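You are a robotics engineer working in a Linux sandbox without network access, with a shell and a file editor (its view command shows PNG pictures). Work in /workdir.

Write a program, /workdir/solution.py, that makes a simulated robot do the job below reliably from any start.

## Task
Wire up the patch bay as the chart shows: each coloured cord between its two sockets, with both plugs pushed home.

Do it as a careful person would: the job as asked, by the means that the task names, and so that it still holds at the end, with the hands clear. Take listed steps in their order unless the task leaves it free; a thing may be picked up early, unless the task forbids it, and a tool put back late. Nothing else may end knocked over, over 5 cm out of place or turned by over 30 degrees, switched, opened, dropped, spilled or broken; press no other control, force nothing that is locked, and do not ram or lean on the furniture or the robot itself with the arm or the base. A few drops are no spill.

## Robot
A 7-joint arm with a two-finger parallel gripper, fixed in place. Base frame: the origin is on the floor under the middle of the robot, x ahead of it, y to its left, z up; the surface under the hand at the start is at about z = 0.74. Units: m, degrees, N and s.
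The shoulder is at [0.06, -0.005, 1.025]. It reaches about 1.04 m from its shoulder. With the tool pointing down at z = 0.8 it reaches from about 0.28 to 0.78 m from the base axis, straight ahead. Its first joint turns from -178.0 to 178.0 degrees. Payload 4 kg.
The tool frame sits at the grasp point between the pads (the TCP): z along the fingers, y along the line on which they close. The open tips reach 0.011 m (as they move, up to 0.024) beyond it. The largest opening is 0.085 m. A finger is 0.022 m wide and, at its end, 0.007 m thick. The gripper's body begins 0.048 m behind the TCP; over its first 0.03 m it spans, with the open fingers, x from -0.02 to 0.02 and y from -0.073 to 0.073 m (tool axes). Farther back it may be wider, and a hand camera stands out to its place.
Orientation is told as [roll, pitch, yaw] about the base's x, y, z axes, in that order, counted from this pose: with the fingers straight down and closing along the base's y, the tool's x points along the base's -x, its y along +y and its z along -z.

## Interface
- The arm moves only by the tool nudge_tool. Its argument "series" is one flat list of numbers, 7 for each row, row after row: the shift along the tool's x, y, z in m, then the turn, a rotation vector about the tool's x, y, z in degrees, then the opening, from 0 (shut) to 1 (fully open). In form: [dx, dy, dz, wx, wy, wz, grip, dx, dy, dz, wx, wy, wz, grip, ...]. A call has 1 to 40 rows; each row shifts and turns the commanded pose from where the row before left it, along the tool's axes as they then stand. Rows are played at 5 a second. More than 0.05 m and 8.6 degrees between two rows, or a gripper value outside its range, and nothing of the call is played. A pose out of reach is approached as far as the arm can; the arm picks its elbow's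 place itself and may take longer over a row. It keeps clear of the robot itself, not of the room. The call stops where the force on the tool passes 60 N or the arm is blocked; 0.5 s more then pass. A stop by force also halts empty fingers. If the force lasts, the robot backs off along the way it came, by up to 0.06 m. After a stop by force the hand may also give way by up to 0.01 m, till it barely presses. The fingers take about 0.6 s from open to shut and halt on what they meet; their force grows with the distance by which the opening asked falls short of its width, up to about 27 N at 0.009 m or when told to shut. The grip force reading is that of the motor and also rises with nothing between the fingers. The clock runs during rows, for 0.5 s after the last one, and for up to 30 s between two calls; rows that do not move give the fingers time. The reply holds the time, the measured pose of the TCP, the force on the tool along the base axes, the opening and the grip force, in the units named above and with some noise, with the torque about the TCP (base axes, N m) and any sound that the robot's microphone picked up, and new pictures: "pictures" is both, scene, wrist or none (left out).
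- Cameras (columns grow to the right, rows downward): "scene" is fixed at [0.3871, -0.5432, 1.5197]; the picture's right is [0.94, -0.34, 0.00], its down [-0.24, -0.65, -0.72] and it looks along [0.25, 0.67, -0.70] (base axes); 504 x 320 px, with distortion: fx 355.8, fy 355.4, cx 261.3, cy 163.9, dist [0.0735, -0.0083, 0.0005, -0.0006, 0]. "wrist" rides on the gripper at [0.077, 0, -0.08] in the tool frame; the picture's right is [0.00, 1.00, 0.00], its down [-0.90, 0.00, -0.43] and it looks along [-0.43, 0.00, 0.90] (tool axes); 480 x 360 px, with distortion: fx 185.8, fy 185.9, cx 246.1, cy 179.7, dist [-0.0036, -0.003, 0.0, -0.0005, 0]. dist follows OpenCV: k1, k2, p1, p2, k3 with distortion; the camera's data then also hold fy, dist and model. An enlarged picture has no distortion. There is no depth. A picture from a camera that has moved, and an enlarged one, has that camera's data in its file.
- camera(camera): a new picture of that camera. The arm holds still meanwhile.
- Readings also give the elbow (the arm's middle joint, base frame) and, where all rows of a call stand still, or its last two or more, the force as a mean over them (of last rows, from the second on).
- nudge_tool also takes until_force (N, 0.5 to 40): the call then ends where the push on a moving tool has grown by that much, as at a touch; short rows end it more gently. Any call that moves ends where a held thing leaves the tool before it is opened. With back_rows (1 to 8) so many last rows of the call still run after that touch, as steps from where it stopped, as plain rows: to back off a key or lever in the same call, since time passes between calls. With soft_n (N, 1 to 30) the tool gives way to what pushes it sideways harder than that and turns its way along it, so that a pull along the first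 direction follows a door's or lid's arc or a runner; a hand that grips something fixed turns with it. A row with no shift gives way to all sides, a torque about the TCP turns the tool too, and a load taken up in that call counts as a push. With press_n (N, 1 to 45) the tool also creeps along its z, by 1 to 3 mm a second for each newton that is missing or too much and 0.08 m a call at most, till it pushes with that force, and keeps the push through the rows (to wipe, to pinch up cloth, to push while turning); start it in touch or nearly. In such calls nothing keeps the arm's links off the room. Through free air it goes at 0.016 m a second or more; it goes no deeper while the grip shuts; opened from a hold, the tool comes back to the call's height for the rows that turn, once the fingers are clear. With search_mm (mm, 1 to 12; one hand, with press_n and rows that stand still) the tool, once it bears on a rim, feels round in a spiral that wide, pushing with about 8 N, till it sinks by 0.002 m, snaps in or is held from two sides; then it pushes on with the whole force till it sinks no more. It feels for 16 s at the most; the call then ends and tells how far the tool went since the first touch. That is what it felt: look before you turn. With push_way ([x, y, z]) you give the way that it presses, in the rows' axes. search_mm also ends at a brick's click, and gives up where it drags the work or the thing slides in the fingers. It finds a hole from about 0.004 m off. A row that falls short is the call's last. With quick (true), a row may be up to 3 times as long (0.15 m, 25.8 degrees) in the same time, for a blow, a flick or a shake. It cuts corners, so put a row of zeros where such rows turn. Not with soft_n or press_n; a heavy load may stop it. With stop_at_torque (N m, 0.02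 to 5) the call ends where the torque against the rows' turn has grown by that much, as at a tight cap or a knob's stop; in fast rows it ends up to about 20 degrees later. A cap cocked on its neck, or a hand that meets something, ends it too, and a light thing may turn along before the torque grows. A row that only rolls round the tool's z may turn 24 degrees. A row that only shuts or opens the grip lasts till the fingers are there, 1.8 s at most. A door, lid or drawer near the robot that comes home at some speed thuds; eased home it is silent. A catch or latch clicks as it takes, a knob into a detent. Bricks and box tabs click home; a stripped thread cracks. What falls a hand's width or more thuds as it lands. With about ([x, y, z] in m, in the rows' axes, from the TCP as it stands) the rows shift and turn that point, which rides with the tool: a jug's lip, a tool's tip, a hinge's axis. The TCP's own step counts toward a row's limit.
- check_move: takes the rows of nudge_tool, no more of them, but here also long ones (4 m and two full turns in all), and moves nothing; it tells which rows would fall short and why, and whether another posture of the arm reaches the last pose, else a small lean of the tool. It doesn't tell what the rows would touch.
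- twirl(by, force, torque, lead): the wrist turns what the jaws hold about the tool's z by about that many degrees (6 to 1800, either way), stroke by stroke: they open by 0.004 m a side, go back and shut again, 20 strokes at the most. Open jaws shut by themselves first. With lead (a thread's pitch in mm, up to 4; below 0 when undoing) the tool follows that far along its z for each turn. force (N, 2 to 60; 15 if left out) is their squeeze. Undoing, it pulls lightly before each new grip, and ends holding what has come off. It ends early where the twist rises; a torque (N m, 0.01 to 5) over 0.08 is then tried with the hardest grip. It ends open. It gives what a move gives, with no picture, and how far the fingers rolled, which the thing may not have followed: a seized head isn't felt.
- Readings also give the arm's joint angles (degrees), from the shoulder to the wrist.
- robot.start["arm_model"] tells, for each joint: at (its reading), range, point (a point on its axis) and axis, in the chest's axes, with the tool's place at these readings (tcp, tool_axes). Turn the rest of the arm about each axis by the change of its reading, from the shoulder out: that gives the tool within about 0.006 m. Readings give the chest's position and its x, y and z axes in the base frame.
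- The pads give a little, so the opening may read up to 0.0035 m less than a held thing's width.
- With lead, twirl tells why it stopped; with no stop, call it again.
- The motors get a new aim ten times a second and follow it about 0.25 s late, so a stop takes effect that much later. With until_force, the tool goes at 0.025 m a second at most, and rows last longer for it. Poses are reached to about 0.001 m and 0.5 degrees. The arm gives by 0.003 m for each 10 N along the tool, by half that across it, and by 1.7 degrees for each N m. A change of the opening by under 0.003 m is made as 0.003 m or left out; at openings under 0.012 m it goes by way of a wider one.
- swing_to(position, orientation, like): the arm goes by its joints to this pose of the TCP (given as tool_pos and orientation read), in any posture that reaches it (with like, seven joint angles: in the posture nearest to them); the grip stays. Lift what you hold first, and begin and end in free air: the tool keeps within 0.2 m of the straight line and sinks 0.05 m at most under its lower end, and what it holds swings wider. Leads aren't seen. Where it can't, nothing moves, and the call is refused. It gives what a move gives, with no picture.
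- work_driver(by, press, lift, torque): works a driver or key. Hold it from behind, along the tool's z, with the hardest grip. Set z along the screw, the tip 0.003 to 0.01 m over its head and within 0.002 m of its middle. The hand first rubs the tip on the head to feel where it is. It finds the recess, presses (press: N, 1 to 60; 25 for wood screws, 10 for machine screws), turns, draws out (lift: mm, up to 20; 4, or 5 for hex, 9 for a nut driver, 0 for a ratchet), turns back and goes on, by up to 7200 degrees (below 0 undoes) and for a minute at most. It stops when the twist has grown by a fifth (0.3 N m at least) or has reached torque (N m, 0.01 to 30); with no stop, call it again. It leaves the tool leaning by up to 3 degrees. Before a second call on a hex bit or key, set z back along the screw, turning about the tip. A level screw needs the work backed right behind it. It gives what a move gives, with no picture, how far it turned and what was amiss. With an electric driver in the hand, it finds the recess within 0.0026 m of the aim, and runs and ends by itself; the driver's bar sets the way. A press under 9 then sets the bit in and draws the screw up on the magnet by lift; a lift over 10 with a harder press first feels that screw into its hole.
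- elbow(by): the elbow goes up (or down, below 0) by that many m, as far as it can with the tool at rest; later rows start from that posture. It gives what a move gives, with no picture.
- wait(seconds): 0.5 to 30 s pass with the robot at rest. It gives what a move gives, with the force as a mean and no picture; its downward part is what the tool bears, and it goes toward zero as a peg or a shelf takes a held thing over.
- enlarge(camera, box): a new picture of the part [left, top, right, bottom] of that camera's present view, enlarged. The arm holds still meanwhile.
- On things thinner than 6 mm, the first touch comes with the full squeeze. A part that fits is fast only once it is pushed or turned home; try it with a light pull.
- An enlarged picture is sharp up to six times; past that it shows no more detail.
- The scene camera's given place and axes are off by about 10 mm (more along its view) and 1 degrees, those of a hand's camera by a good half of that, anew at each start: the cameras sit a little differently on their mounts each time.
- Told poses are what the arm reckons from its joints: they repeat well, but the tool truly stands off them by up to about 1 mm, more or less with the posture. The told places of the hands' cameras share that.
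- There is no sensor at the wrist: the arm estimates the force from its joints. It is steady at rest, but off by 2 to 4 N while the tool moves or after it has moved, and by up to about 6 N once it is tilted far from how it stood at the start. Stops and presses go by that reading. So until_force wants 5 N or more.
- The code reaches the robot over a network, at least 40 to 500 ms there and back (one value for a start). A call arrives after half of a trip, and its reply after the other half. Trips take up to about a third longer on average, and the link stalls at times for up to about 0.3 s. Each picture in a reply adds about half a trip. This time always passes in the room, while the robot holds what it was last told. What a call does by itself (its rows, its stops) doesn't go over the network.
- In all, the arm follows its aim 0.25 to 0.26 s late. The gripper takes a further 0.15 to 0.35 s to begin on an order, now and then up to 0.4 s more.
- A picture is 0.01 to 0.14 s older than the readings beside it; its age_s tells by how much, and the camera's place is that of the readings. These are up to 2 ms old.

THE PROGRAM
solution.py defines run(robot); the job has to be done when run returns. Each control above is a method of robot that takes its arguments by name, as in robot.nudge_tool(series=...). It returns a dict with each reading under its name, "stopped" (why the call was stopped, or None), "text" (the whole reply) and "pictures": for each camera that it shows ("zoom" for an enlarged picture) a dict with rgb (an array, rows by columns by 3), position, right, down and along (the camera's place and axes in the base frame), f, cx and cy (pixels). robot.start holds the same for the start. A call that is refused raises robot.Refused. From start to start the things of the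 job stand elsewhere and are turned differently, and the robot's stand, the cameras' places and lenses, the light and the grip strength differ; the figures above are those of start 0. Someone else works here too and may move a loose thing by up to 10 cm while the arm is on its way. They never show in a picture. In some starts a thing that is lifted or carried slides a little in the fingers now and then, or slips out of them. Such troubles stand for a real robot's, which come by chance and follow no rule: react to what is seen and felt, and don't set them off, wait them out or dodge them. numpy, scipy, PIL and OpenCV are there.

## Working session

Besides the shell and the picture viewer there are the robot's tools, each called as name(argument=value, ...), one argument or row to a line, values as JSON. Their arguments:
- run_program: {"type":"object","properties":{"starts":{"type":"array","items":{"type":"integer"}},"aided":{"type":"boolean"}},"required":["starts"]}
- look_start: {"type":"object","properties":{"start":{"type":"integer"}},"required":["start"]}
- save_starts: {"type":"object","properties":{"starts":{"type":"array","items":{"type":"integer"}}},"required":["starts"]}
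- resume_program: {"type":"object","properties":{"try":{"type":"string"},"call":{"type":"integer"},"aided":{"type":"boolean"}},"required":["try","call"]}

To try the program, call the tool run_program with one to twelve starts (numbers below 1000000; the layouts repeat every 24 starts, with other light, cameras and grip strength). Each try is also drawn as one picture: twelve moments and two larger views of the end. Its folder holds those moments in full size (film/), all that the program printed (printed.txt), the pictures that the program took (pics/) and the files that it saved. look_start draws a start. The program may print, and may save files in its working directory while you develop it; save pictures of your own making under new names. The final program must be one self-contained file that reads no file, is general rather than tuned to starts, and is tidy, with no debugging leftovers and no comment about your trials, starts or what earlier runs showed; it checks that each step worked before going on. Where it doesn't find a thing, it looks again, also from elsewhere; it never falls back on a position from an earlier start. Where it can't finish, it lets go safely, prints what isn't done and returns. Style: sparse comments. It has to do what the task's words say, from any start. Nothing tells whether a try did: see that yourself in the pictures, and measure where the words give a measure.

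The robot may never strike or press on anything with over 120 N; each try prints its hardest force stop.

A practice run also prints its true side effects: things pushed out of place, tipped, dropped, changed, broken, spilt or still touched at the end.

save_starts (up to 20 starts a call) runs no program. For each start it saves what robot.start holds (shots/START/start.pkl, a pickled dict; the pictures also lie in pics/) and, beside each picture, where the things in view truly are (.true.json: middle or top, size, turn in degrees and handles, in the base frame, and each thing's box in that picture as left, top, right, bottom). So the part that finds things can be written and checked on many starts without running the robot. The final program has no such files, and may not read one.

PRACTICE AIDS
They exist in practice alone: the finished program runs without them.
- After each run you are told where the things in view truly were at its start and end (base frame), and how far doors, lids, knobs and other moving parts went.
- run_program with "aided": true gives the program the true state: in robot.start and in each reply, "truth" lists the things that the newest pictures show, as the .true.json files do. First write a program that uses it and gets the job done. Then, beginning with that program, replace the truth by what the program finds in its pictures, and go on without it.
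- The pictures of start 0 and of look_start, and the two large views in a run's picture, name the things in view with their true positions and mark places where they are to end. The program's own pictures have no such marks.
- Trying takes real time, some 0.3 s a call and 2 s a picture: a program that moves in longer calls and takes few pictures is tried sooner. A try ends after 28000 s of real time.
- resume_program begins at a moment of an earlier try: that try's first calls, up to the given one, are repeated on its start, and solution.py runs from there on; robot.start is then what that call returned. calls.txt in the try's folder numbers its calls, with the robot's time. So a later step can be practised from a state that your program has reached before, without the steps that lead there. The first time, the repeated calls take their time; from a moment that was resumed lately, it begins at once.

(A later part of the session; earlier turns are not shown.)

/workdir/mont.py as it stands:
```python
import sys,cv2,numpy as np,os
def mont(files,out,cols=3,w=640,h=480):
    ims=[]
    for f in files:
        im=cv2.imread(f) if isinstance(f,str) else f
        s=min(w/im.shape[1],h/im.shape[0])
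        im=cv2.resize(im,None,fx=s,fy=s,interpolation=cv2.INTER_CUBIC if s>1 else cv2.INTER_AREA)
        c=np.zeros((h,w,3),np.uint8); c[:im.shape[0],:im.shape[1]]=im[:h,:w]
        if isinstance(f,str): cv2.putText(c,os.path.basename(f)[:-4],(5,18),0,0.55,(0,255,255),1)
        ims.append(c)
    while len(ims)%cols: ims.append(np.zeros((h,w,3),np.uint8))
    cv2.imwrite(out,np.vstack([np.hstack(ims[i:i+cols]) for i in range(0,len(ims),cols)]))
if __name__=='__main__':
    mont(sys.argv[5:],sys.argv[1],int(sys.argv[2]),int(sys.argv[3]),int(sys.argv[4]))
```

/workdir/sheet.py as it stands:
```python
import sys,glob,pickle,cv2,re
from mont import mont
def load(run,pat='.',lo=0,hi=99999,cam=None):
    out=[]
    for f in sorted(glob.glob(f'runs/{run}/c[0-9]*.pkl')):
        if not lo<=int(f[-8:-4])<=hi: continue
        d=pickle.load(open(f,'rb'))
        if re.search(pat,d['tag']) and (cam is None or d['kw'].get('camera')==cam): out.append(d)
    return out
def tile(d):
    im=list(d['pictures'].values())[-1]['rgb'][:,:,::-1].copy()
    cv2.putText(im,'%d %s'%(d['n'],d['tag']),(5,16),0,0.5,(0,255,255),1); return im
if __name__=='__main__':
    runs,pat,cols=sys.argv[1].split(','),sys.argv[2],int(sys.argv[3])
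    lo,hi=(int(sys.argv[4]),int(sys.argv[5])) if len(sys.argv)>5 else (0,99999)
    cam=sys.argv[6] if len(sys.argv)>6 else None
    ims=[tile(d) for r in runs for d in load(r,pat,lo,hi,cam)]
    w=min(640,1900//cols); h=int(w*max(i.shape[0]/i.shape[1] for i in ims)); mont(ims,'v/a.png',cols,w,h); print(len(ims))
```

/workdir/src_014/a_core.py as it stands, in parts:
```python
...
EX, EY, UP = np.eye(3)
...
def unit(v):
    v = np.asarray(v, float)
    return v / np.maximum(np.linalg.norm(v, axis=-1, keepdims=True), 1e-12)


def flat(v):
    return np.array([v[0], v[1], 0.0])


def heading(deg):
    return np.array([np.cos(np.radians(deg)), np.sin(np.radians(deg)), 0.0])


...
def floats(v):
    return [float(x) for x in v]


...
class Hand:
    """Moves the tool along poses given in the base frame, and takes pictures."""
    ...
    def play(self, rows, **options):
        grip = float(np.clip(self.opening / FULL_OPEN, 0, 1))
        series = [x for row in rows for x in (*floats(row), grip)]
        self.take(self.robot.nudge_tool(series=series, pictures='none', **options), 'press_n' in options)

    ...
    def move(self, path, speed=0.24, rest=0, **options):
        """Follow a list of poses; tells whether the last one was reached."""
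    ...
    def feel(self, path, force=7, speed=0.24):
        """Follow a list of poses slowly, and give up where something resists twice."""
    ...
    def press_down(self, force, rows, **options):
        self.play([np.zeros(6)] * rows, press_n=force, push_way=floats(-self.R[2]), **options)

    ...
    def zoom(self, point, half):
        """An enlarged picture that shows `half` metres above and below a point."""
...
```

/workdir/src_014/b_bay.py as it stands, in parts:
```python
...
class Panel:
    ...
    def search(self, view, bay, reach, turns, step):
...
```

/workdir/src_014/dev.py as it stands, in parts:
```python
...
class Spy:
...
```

```bash
cd /workdir; python3 sheet.py 017_start25 "[a-z]" 3; grep " nu " runs/017_start25/log.txt | cut -c1-160
```

```text
6
  #2 nu t=290 p=[545, 353, 847] o=[0, 0, -74] F=[-1, 0, 2] w=0.0175 q=[27, 52, -20, 66, 17, 65, 59] real 5/6 
  #4 nu t=292 p=[549, 340, 815] o=[0, 0, -74] F=[-3, 1, 7] w=0.0175 q=[25, 53, -19, 70, 18, 60, 59] real 16/24 
  #6 nu t=294 p=[547, 349, 815] o=[0, -1, -75] F=[-3, -2, 3] w=0.0175 q=[27, 53, -18, 69, 18, 60, 57] real 13/38 stopped in row 6: TOUCH
  #7 nu t=296 p=[548, 350, 814] o=[0, 0, -75] F=[-3, -2, 4] w=0.0175 q=[27, 54, -19, 68, 18, 61, 58] real 10/48 stopped in row 5: TOUCH
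  #9 nu t=299 p=[545, 354, 856] o=[0, 0, -74] F=[-1, -1, 1] w=0.0175 q=[27, 51, -20, 66, 17, 66, 59] real 14/63 
  #11 nu t=300 p=[545, 354, 855] o=[0, 0, -74] F=[-1, -1, 1] w=0.0094 q=[27, 51, -20, 66, 17, 66, 59] real 4/68 
  #12 nu t=302 p=[545, 354, 847] o=[0, 0, -74] F=[-1, -1, 2] w=0.0097 q=[27, 52, -20, 66, 17, 65, 59] real 7/75 stopped in row 5: TOUCH
  #14 nu t=304 p=[544, 354, 845] o=[1, 0, -74] F=[-1, -1, 27] w=0.0101 q=[26, 51, -20, 68, 17, 63, 58] real 11/87 
  #15 nu t=307 p=[543, 354, 845] o=[1, 0, -74] F=[-2, -2, 37] w=0.0090 q=[27, 50, -20, 69, 18, 62, 58] real 15/103 
  #16 nu t=309 p=[544, 354, 846] o=[0, 0, -74] F=[-3, -2, 5] w=0.0090 q=[27, 52, -20, 67, 17, 65, 59] real 11/114 
```

View /workdir/v/a.png

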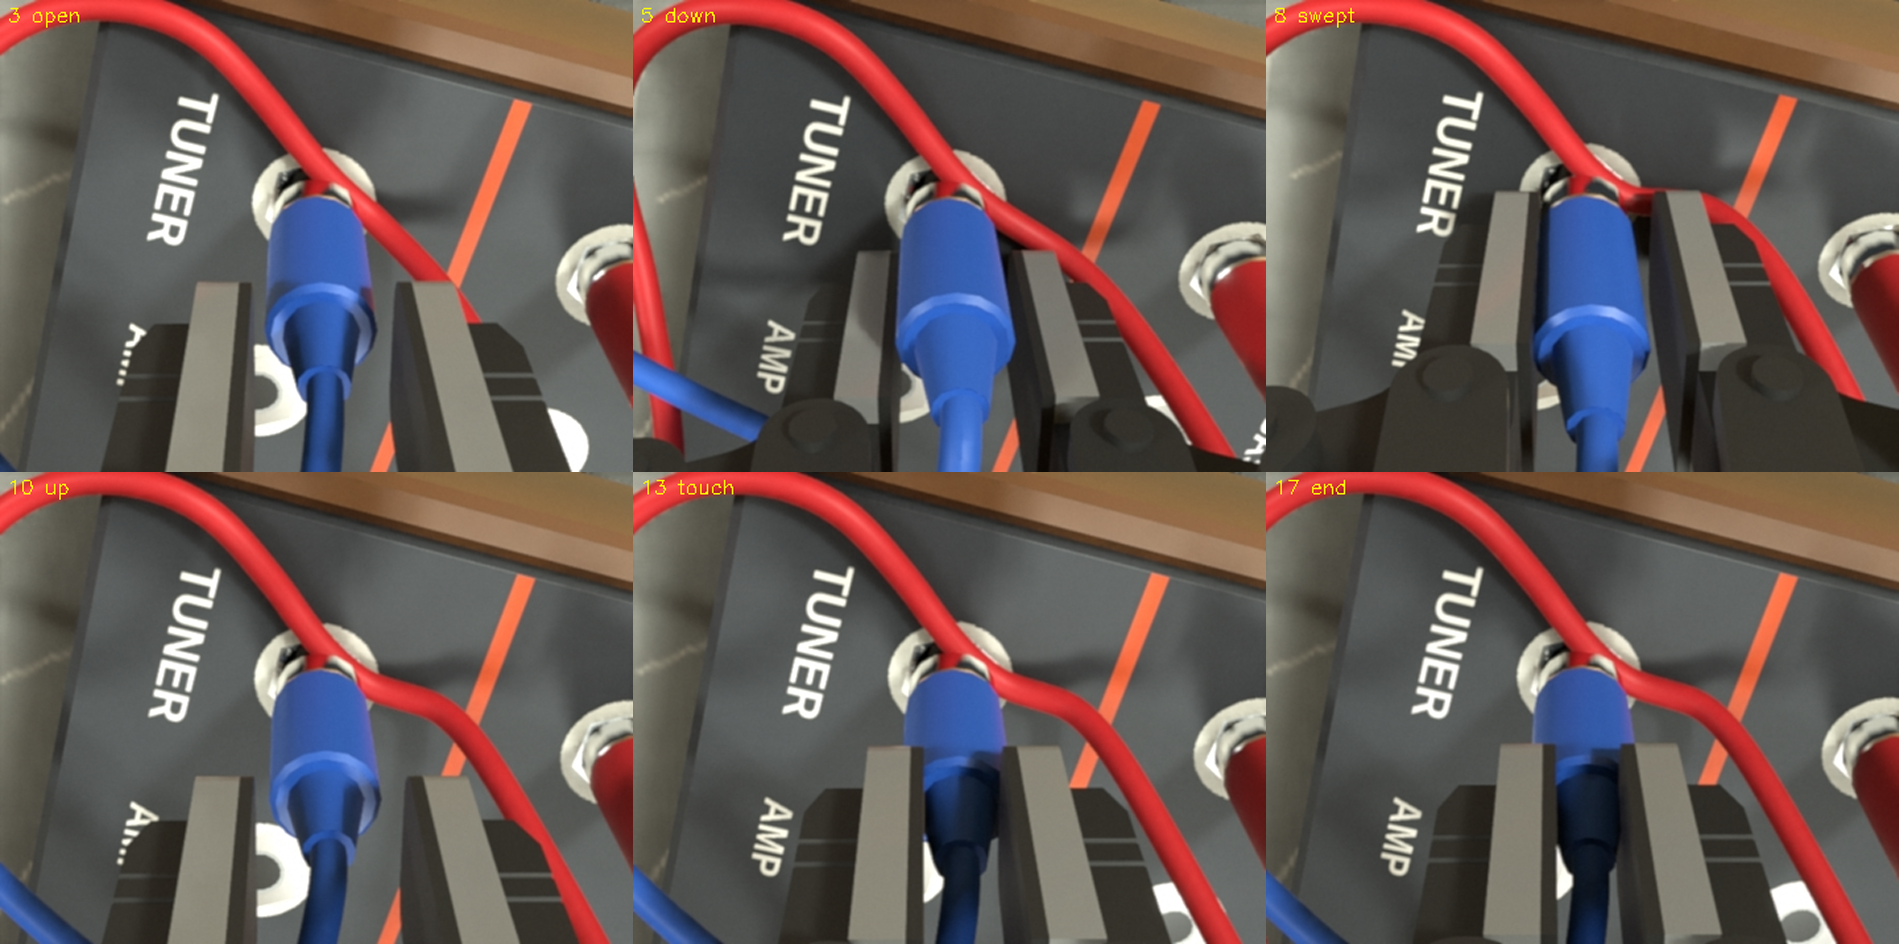

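```bash
cd /workdir; cat > t_snap.py <<'E'
import sys,re,collections
for run in sys.argv[1:]:
    L=open(f'runs/{run}/log.txt').read().split('\n'); out=[]; cur=None
    for i,l in enumerate(L):
        if l.startswith('=='): name=l.split()[1][:2]+l.split('(')[1][0]
        if l.startswith('touch'): cur=[]
        if cur is not None and ' nu ' in l:
            F=eval(re.search(r'F=(\[.*?\])',l).group(1)); z=eval(re.search(r'p=(\[.*?\])',l).group(1))[2]
            cur.append((F[2],z,'snap' in l,'since the first' in l))
        if l.startswith('pushed'):
            h=float(l.split(']')[0].split()[-1].strip('['))
            st=[('S' if c[3] else str(int(round(c[0]/5)*5))) for c in cur if c[2]]
            out.append('%s:%s/%.0f'%(name,st[0] if st else '--',h)); cur=None
    print(run[4:],' '.join(out))
E
python3 t_snap.py $(ls runs | grep ^014); grep FINAL runs/014_start39/log.txt | head -1 | cut -c1-420
```

```text
start25 re0:S/-1 re1:35/-5 bl0:--/-8 bl1:35/-2 gr0:35/-2 gr1:35/-3 ye0:20/-1 ye1:25/-1 wh0:--/-3 wh1:25/-2 or0:30/-5 or1:25/-1 pu0:25/-2 pu1:20/-1 pi0:35/-1 pi1:25/-2
start26 re0:S/0 re1:20/-1 bl0:45/-6 bl1:35/-1 gr0:S/-1 gr1:35/-1 ye0:S/-1 ye1:30/-1 wh0:45/-6 wh1:25/-0 or0:25/0 or1:20/-1 pu0:35/-1 pu1:25/-1 pi0:S/-0 pi1:35/-1
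start27 re0:25/-2 re1:25/-2 bl0:30/-8 bl1:35/1 gr0:20/-1 gr1:25/-1 ye0:15/-1 ye1:S/-1 wh0:S/-0 wh1:25/-1 or0:35/-2 or1:25/-2 pu0:35/-2 pu1:20/-1 pi0:35/-5 pi1:25/-1
start29 re0:20/-2 re1:S/-1 bl0:25/-0 bl1:25/-2 gr0:15/-3 gr1:20/-1 ye0:35/-5 ye1:S/-1 wh0:35/-1 wh1:25/-2 or0:--/-0 or1:25/-2 pu0:25/-2 pu1:20/-0 pi0:25/-1 pi1:25/-2
start30 re0:20/-0 re1:25/-1 bl0:20/-2 bl1:25/-0 gr0:35/-1 gr1:35/-2 ye0:S/-1 ye1:20/-1 wh0:S/-1 wh1:S/-0 or0:S/-1 or1:S/-1 pu0:35/-1 pu1:20/-1 pi0:35/-1 pi1:S/-1
start31 re0:35/-3 re1:--/-7 bl0:25/-1 bl1:20/-2 gr0:25/-2 gr1:20/-1 ye0:S/-1 ye1:20/-1 wh0:--/-4 wh1:S/-1 or0:35/-2 or1:S/-2 pu0:25/-2 pu1:S/-1 pi0:35/-3 pi1:S/-2
start32 re0:35/-8 re1:35/-3 bl0:S/-0 bl1:S/-1 gr0:S/-0 gr1:25/-2 ye0:15/-1 ye1:35/-4 wh0:25/-0 wh1:25/-1 or0:35/-2 or1:S/-0 pu0:25/-1 pu1:25/-1 pi0:--/-5 pi1:25/-1
start34 re0:35/-4 bl0:25/-2 gr0:S/-1 gr1:S/-1 ye0:--/-7 ye1:--/-9 or0:35/-2 pu0:35/-10 pu1:35/-4 pi0:45/-8 pi1:35/-4 re1:S/-1 bl1:S/-2 wh0:--/-4 wh1:S/-1 or1:S/-1
start35 re0:35/-3 re1:S/-2 bl0:35/-2 bl1:35/-2 gr0:25/-1 gr1:S/-1 ye0:S/-1 ye1:S/-0 wh0:S/-1 wh1:35/-2 or0:35/-2 or1:S/-2 pu0:25/-1 pu1:S/-1 pi0:30/-2 pi1:25/-9
start36 re0:15/-1 re1:35/-1 bl0:25/-1 bl1:25/-1 gr0:20/-2 gr1:15/-0 ye0:25/-2 ye1:25/-1 wh0:35/-2 wh1:S/-1 or0:--/-1 or1:25/-1 pu0:25/-2 pu1:25/-1 pi0:35/-0 pi1:S/-1
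start37 re0:25/-1 re1:20/-2 bl0:--/-5 bl1:35/-2 gr0:20/-0 gr1:S/-0 ye0:20/-0 ye1:25/0 wh0:25/0 wh1:25/-2 or0:35/-2 or1:25/-1 pu0:35/-1 pu1:20/-0 pi0:35/-1 pi1:25/-1
start39 re0:S/-1 re1:25/-2 bl0:35/-7 bl1:25/-10 gr0:15/-2 gr1:35/-7 ye0:S/-1 ye1:25/-1 wh0:35/-1 wh1:25/-1 or0:--/-9 or1:S/-1 pu0:25/-1 pu1:S/-1 pi0:35/-2 pi1:30/-4
FINAL {(0, 2): (0.73, 3.0), (1, 0): (0.77, 0.0), (0, 0): (0.67, 2.0), (1, 1): (0.8, 0.0), (0, 4): (0.51, 0.5), (1, 2): (0.75, 0.5), (0, 5): (0.69, 0.0), (1, 3): (0.77, 0.0), (0, 3): (0.59, -1.5), (1, 4): (0.3, 0.5), (0, 1): (0.77, 6.0), (1, 5): (0.79, 0.0), (0, 7): (0.61, -0.5), (1, 6): (0.76, 0.0), (0, 6): (0.81, 0.0), (1, 7): (0.61, 0.0)}
```

```bash
cd /workdir; cat > src/x_push.py <<'E'

def run(robot):
    robot = Spy(robot)
    if 'wrist' not in robot.start.get('pictures', {}):
        robot.start = {**robot.start, 'pictures': {**robot.camera(camera='wrist')['pictures']}}
    hand = Hand(robot); hand.opening = 0
    home, R = hand.p - 0.042 * UP, hand.R
    def tell(tag, pic=True):
        r = robot.last
        print(tag, ((hand.p - home) * 1000).round(1), r['orientation'], 'F', r['wrist_force'], r['gripper_width'], bool(r['stopped']), r.get('heard'))
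        robot.tag = tag
        if pic:
            hand.zoom(hand.p + 0.045 * hand.R[:, 2], 0.05)
    def press(force, rows, lean=16, **kw):
        out = unit(flat(hand.p - hand.arm.shoulder))
        way = -UP * np.cos(np.radians(lean)) - out * np.sin(np.radians(lean))
        hand.play([np.zeros(6)] * rows, press_n=force, push_way=floats(way @ hand.R), **kw); tell('%d N' % force, False)
    level = home + 0.0325 * UP
    hand.feel([(level, R)], 7, 0.025); tell('low')
    ring = [(level + 0.013 * heading(a), R) for a in range(0, 391, 30)] + [(level, R)]
    for k in range(0, 15, 5):
        hand.feel(ring[k:k + 5], 8, 0.05); tell('stir')
    hand.move([(home + 0.014 * UP, R)], speed=0.02, until_force=7); tell('touch')
    if hand.p[2] - home[2] > 0.0235:
        hand.press_down(20, 20, search_mm=5); tell('search')
    for f in (25, 25, 35):
        if 'snap' not in hand.heard:
            press(f, 9)
    press(4, 6)
    tell('end')
E
cat src/a_core.py src/dev.py src/x_push.py > solution.py; python3 -m py_compile solution.py
```

```text
(no output)
```

resume_program(
  try="014_start25",
  call=141,
  aided=true,
)

```text
start 25: the program ran to its end; ended at 285 s after 15 calls; force stops 0; side effects: bay blue lead a is still touched; bay red lead is still touched; picture: runs/018_start25/film.png
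truly, at the start (base frame, m): orange patch cord middle [0.539, -0.129, 0.752]; orange jack plug middle [0.522, -0.011, 0.756], turned -179.0 degrees; orange jack plug middle [0.556, -0.011, 0.756], turned -180.0 degrees; green patch cord middle [0.539, 0.589, 0.752]; green jack plug middle [0.522, 0.471, 0.756], turned 0.0 degrees; green jack plug middle [0.556, 0.471, 0.756], turned -1.0 degrees; red patch cord middle [0.613, 0.589, 0.752]; red jack plug middle [0.596, 0.471, 0.756], turned -1.0 degrees; red jack plug middle [0.63, 0.471, 0.756], turned -180.0 degrees; white patch cord middle [0.687, 0.589, 0.752]; white jack plug middle [0.67, 0.471, 0.756], turned 0.0 degrees; white jack plug middle [0.704, 0.471, 0.756], turned -1.0 degrees; purple patch cord middle [0.761, 0.589, 0.752]; purple jack plug middle [0.744, 0.471, 0.756], turned -1.0 degrees; purple jack plug middle [0.778, 0.471, 0.756], turned -180.0 degrees; blue patch cord middle [0.613, -0.129, 0.752]
truly, at the end (base frame, m): orange patch cord middle [0.538, -0.129, 0.752]; orange jack plug middle [0.522, -0.011, 0.756], turned 178.0 degrees; orange jack plug middle [0.556, -0.011, 0.756], turned 180.0 degrees; green jack plug middle [0.522, 0.471, 0.756], turned 1.0 degrees; green jack plug middle [0.556, 0.471, 0.756], turned -179.0 degrees; red patch cord middle [0.537, 0.338, 0.822]; red jack plug middle [0.545, 0.279, 0.792], turned -69.0 degrees; red jack plug middle [0.596, 0.355, 0.792], turned -172.0 degrees; white patch cord middle [0.687, 0.589, 0.752]; white jack plug middle [0.67, 0.471, 0.756], turned 0.0 degrees; white jack plug middle [0.704, 0.471, 0.756], turned -1.0 degrees; purple patch cord middle [0.761, 0.589, 0.752]; purple jack plug middle [0.744, 0.471, 0.756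], turned -1.0 degrees; purple jack plug middle [0.778, 0.471, 0.756], turned -180.0 degrees; blue patch cord middle [0.478, 0.313, 0.782]; blue jack plug middle [0.544, 0.354, 0.793], turned -94.0 degrees
low [ 0.1  0.2 31.7] [0.2, -29.5, -74.7] F [-2.3, -0.1, -0.5] 0.014 False None
stir [-6.4 12.1 32.3] [-0.1, -29.1, -74.5] F [-2.1, 0.4, -0.9] 0.014 False None
stir [  0.8 -13.4  32.3] [-0.1, -29.2, -74.5] F [-2.3, 0.6, 0.0] 0.014 False None
stir [ 0.4 -0.1 31.9] [-0.1, -29.1, -74.5] F [-2.9, 0.8, 1.1] 0.014 False None
touch [ 0.   0.2 16.1] [-0.1, -29.3, -74.5] F [-3.0, 0.2, 6.4] 0.014 False None
25 N [-0.9 -0.3  2.2] [1.1, -29.3, -74.9] F [2.4, 4.8, 21.8] 0.0137 False None
25 N [-0.9 -0.6 -0.9] [1.3, -29.3, -75.0] F [3.7, 4.9, 23.9] 0.0137 False snap
4 N [-0.6 -0.7 -0.9] [0.6, -29.0, -74.6] F [2.8, 4.2, 2.5] 0.0137 False None
end [-0.6 -0.7 -0.9] [0.6, -29.0, -74.6] F [2.8, 4.2, 2.5] 0.0137 False None
```

```bash
cd /workdir; python3 sheet.py 018_start25 "[a-z]" 3; grep " nu " runs/018_start25/log.txt | cut -c1-160
```

```text
6
  #2 nu t=269 p=[540, 369, 854] o=[0, -30, -75] F=[-2, 0, 0] w=0.0140 q=[47, 64, -7, 43, 30, 92, 50] real 4/5 
  #4 nu t=272 p=[534, 381, 855] o=[0, -29, -74] F=[-2, 0, -1] w=0.0140 q=[48, 64, -7, 41, 29, 93, 50] real 13/19 
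  #6 nu t=274 p=[541, 355, 855] o=[0, -29, -74] F=[-2, 1, 0] w=0.0140 q=[46, 62, -7, 47, 30, 90, 50] real 11/31 
  #8 nu t=276 p=[540, 368, 855] o=[0, -29, -74] F=[-3, 1, 1] w=0.0140 q=[47, 64, -7, 43, 29, 92, 50] real 13/45 
  #10 nu t=278 p=[540, 369, 839] o=[0, -29, -74] F=[-3, 0, 6] w=0.0140 q=[47, 65, -7, 44, 29, 90, 50] real 9/55 
  #12 nu t=281 p=[539, 368, 825] o=[1, -29, -75] F=[2, 5, 22] w=0.0137 q=[47, 64, -6, 47, 30, 87, 48] real 13/69 
  #13 nu t=283 p=[539, 368, 822] o=[1, -29, -75] F=[4, 5, 24] w=0.0137 q=[48, 65, -6, 47, 30, 87, 48] real 10/79 heard: snap
  #14 nu t=285 p=[540, 368, 822] o=[1, -29, -75] F=[3, 4, 2] w=0.0137 q=[47, 65, -7, 46, 30, 87, 48] real 9/88 
```

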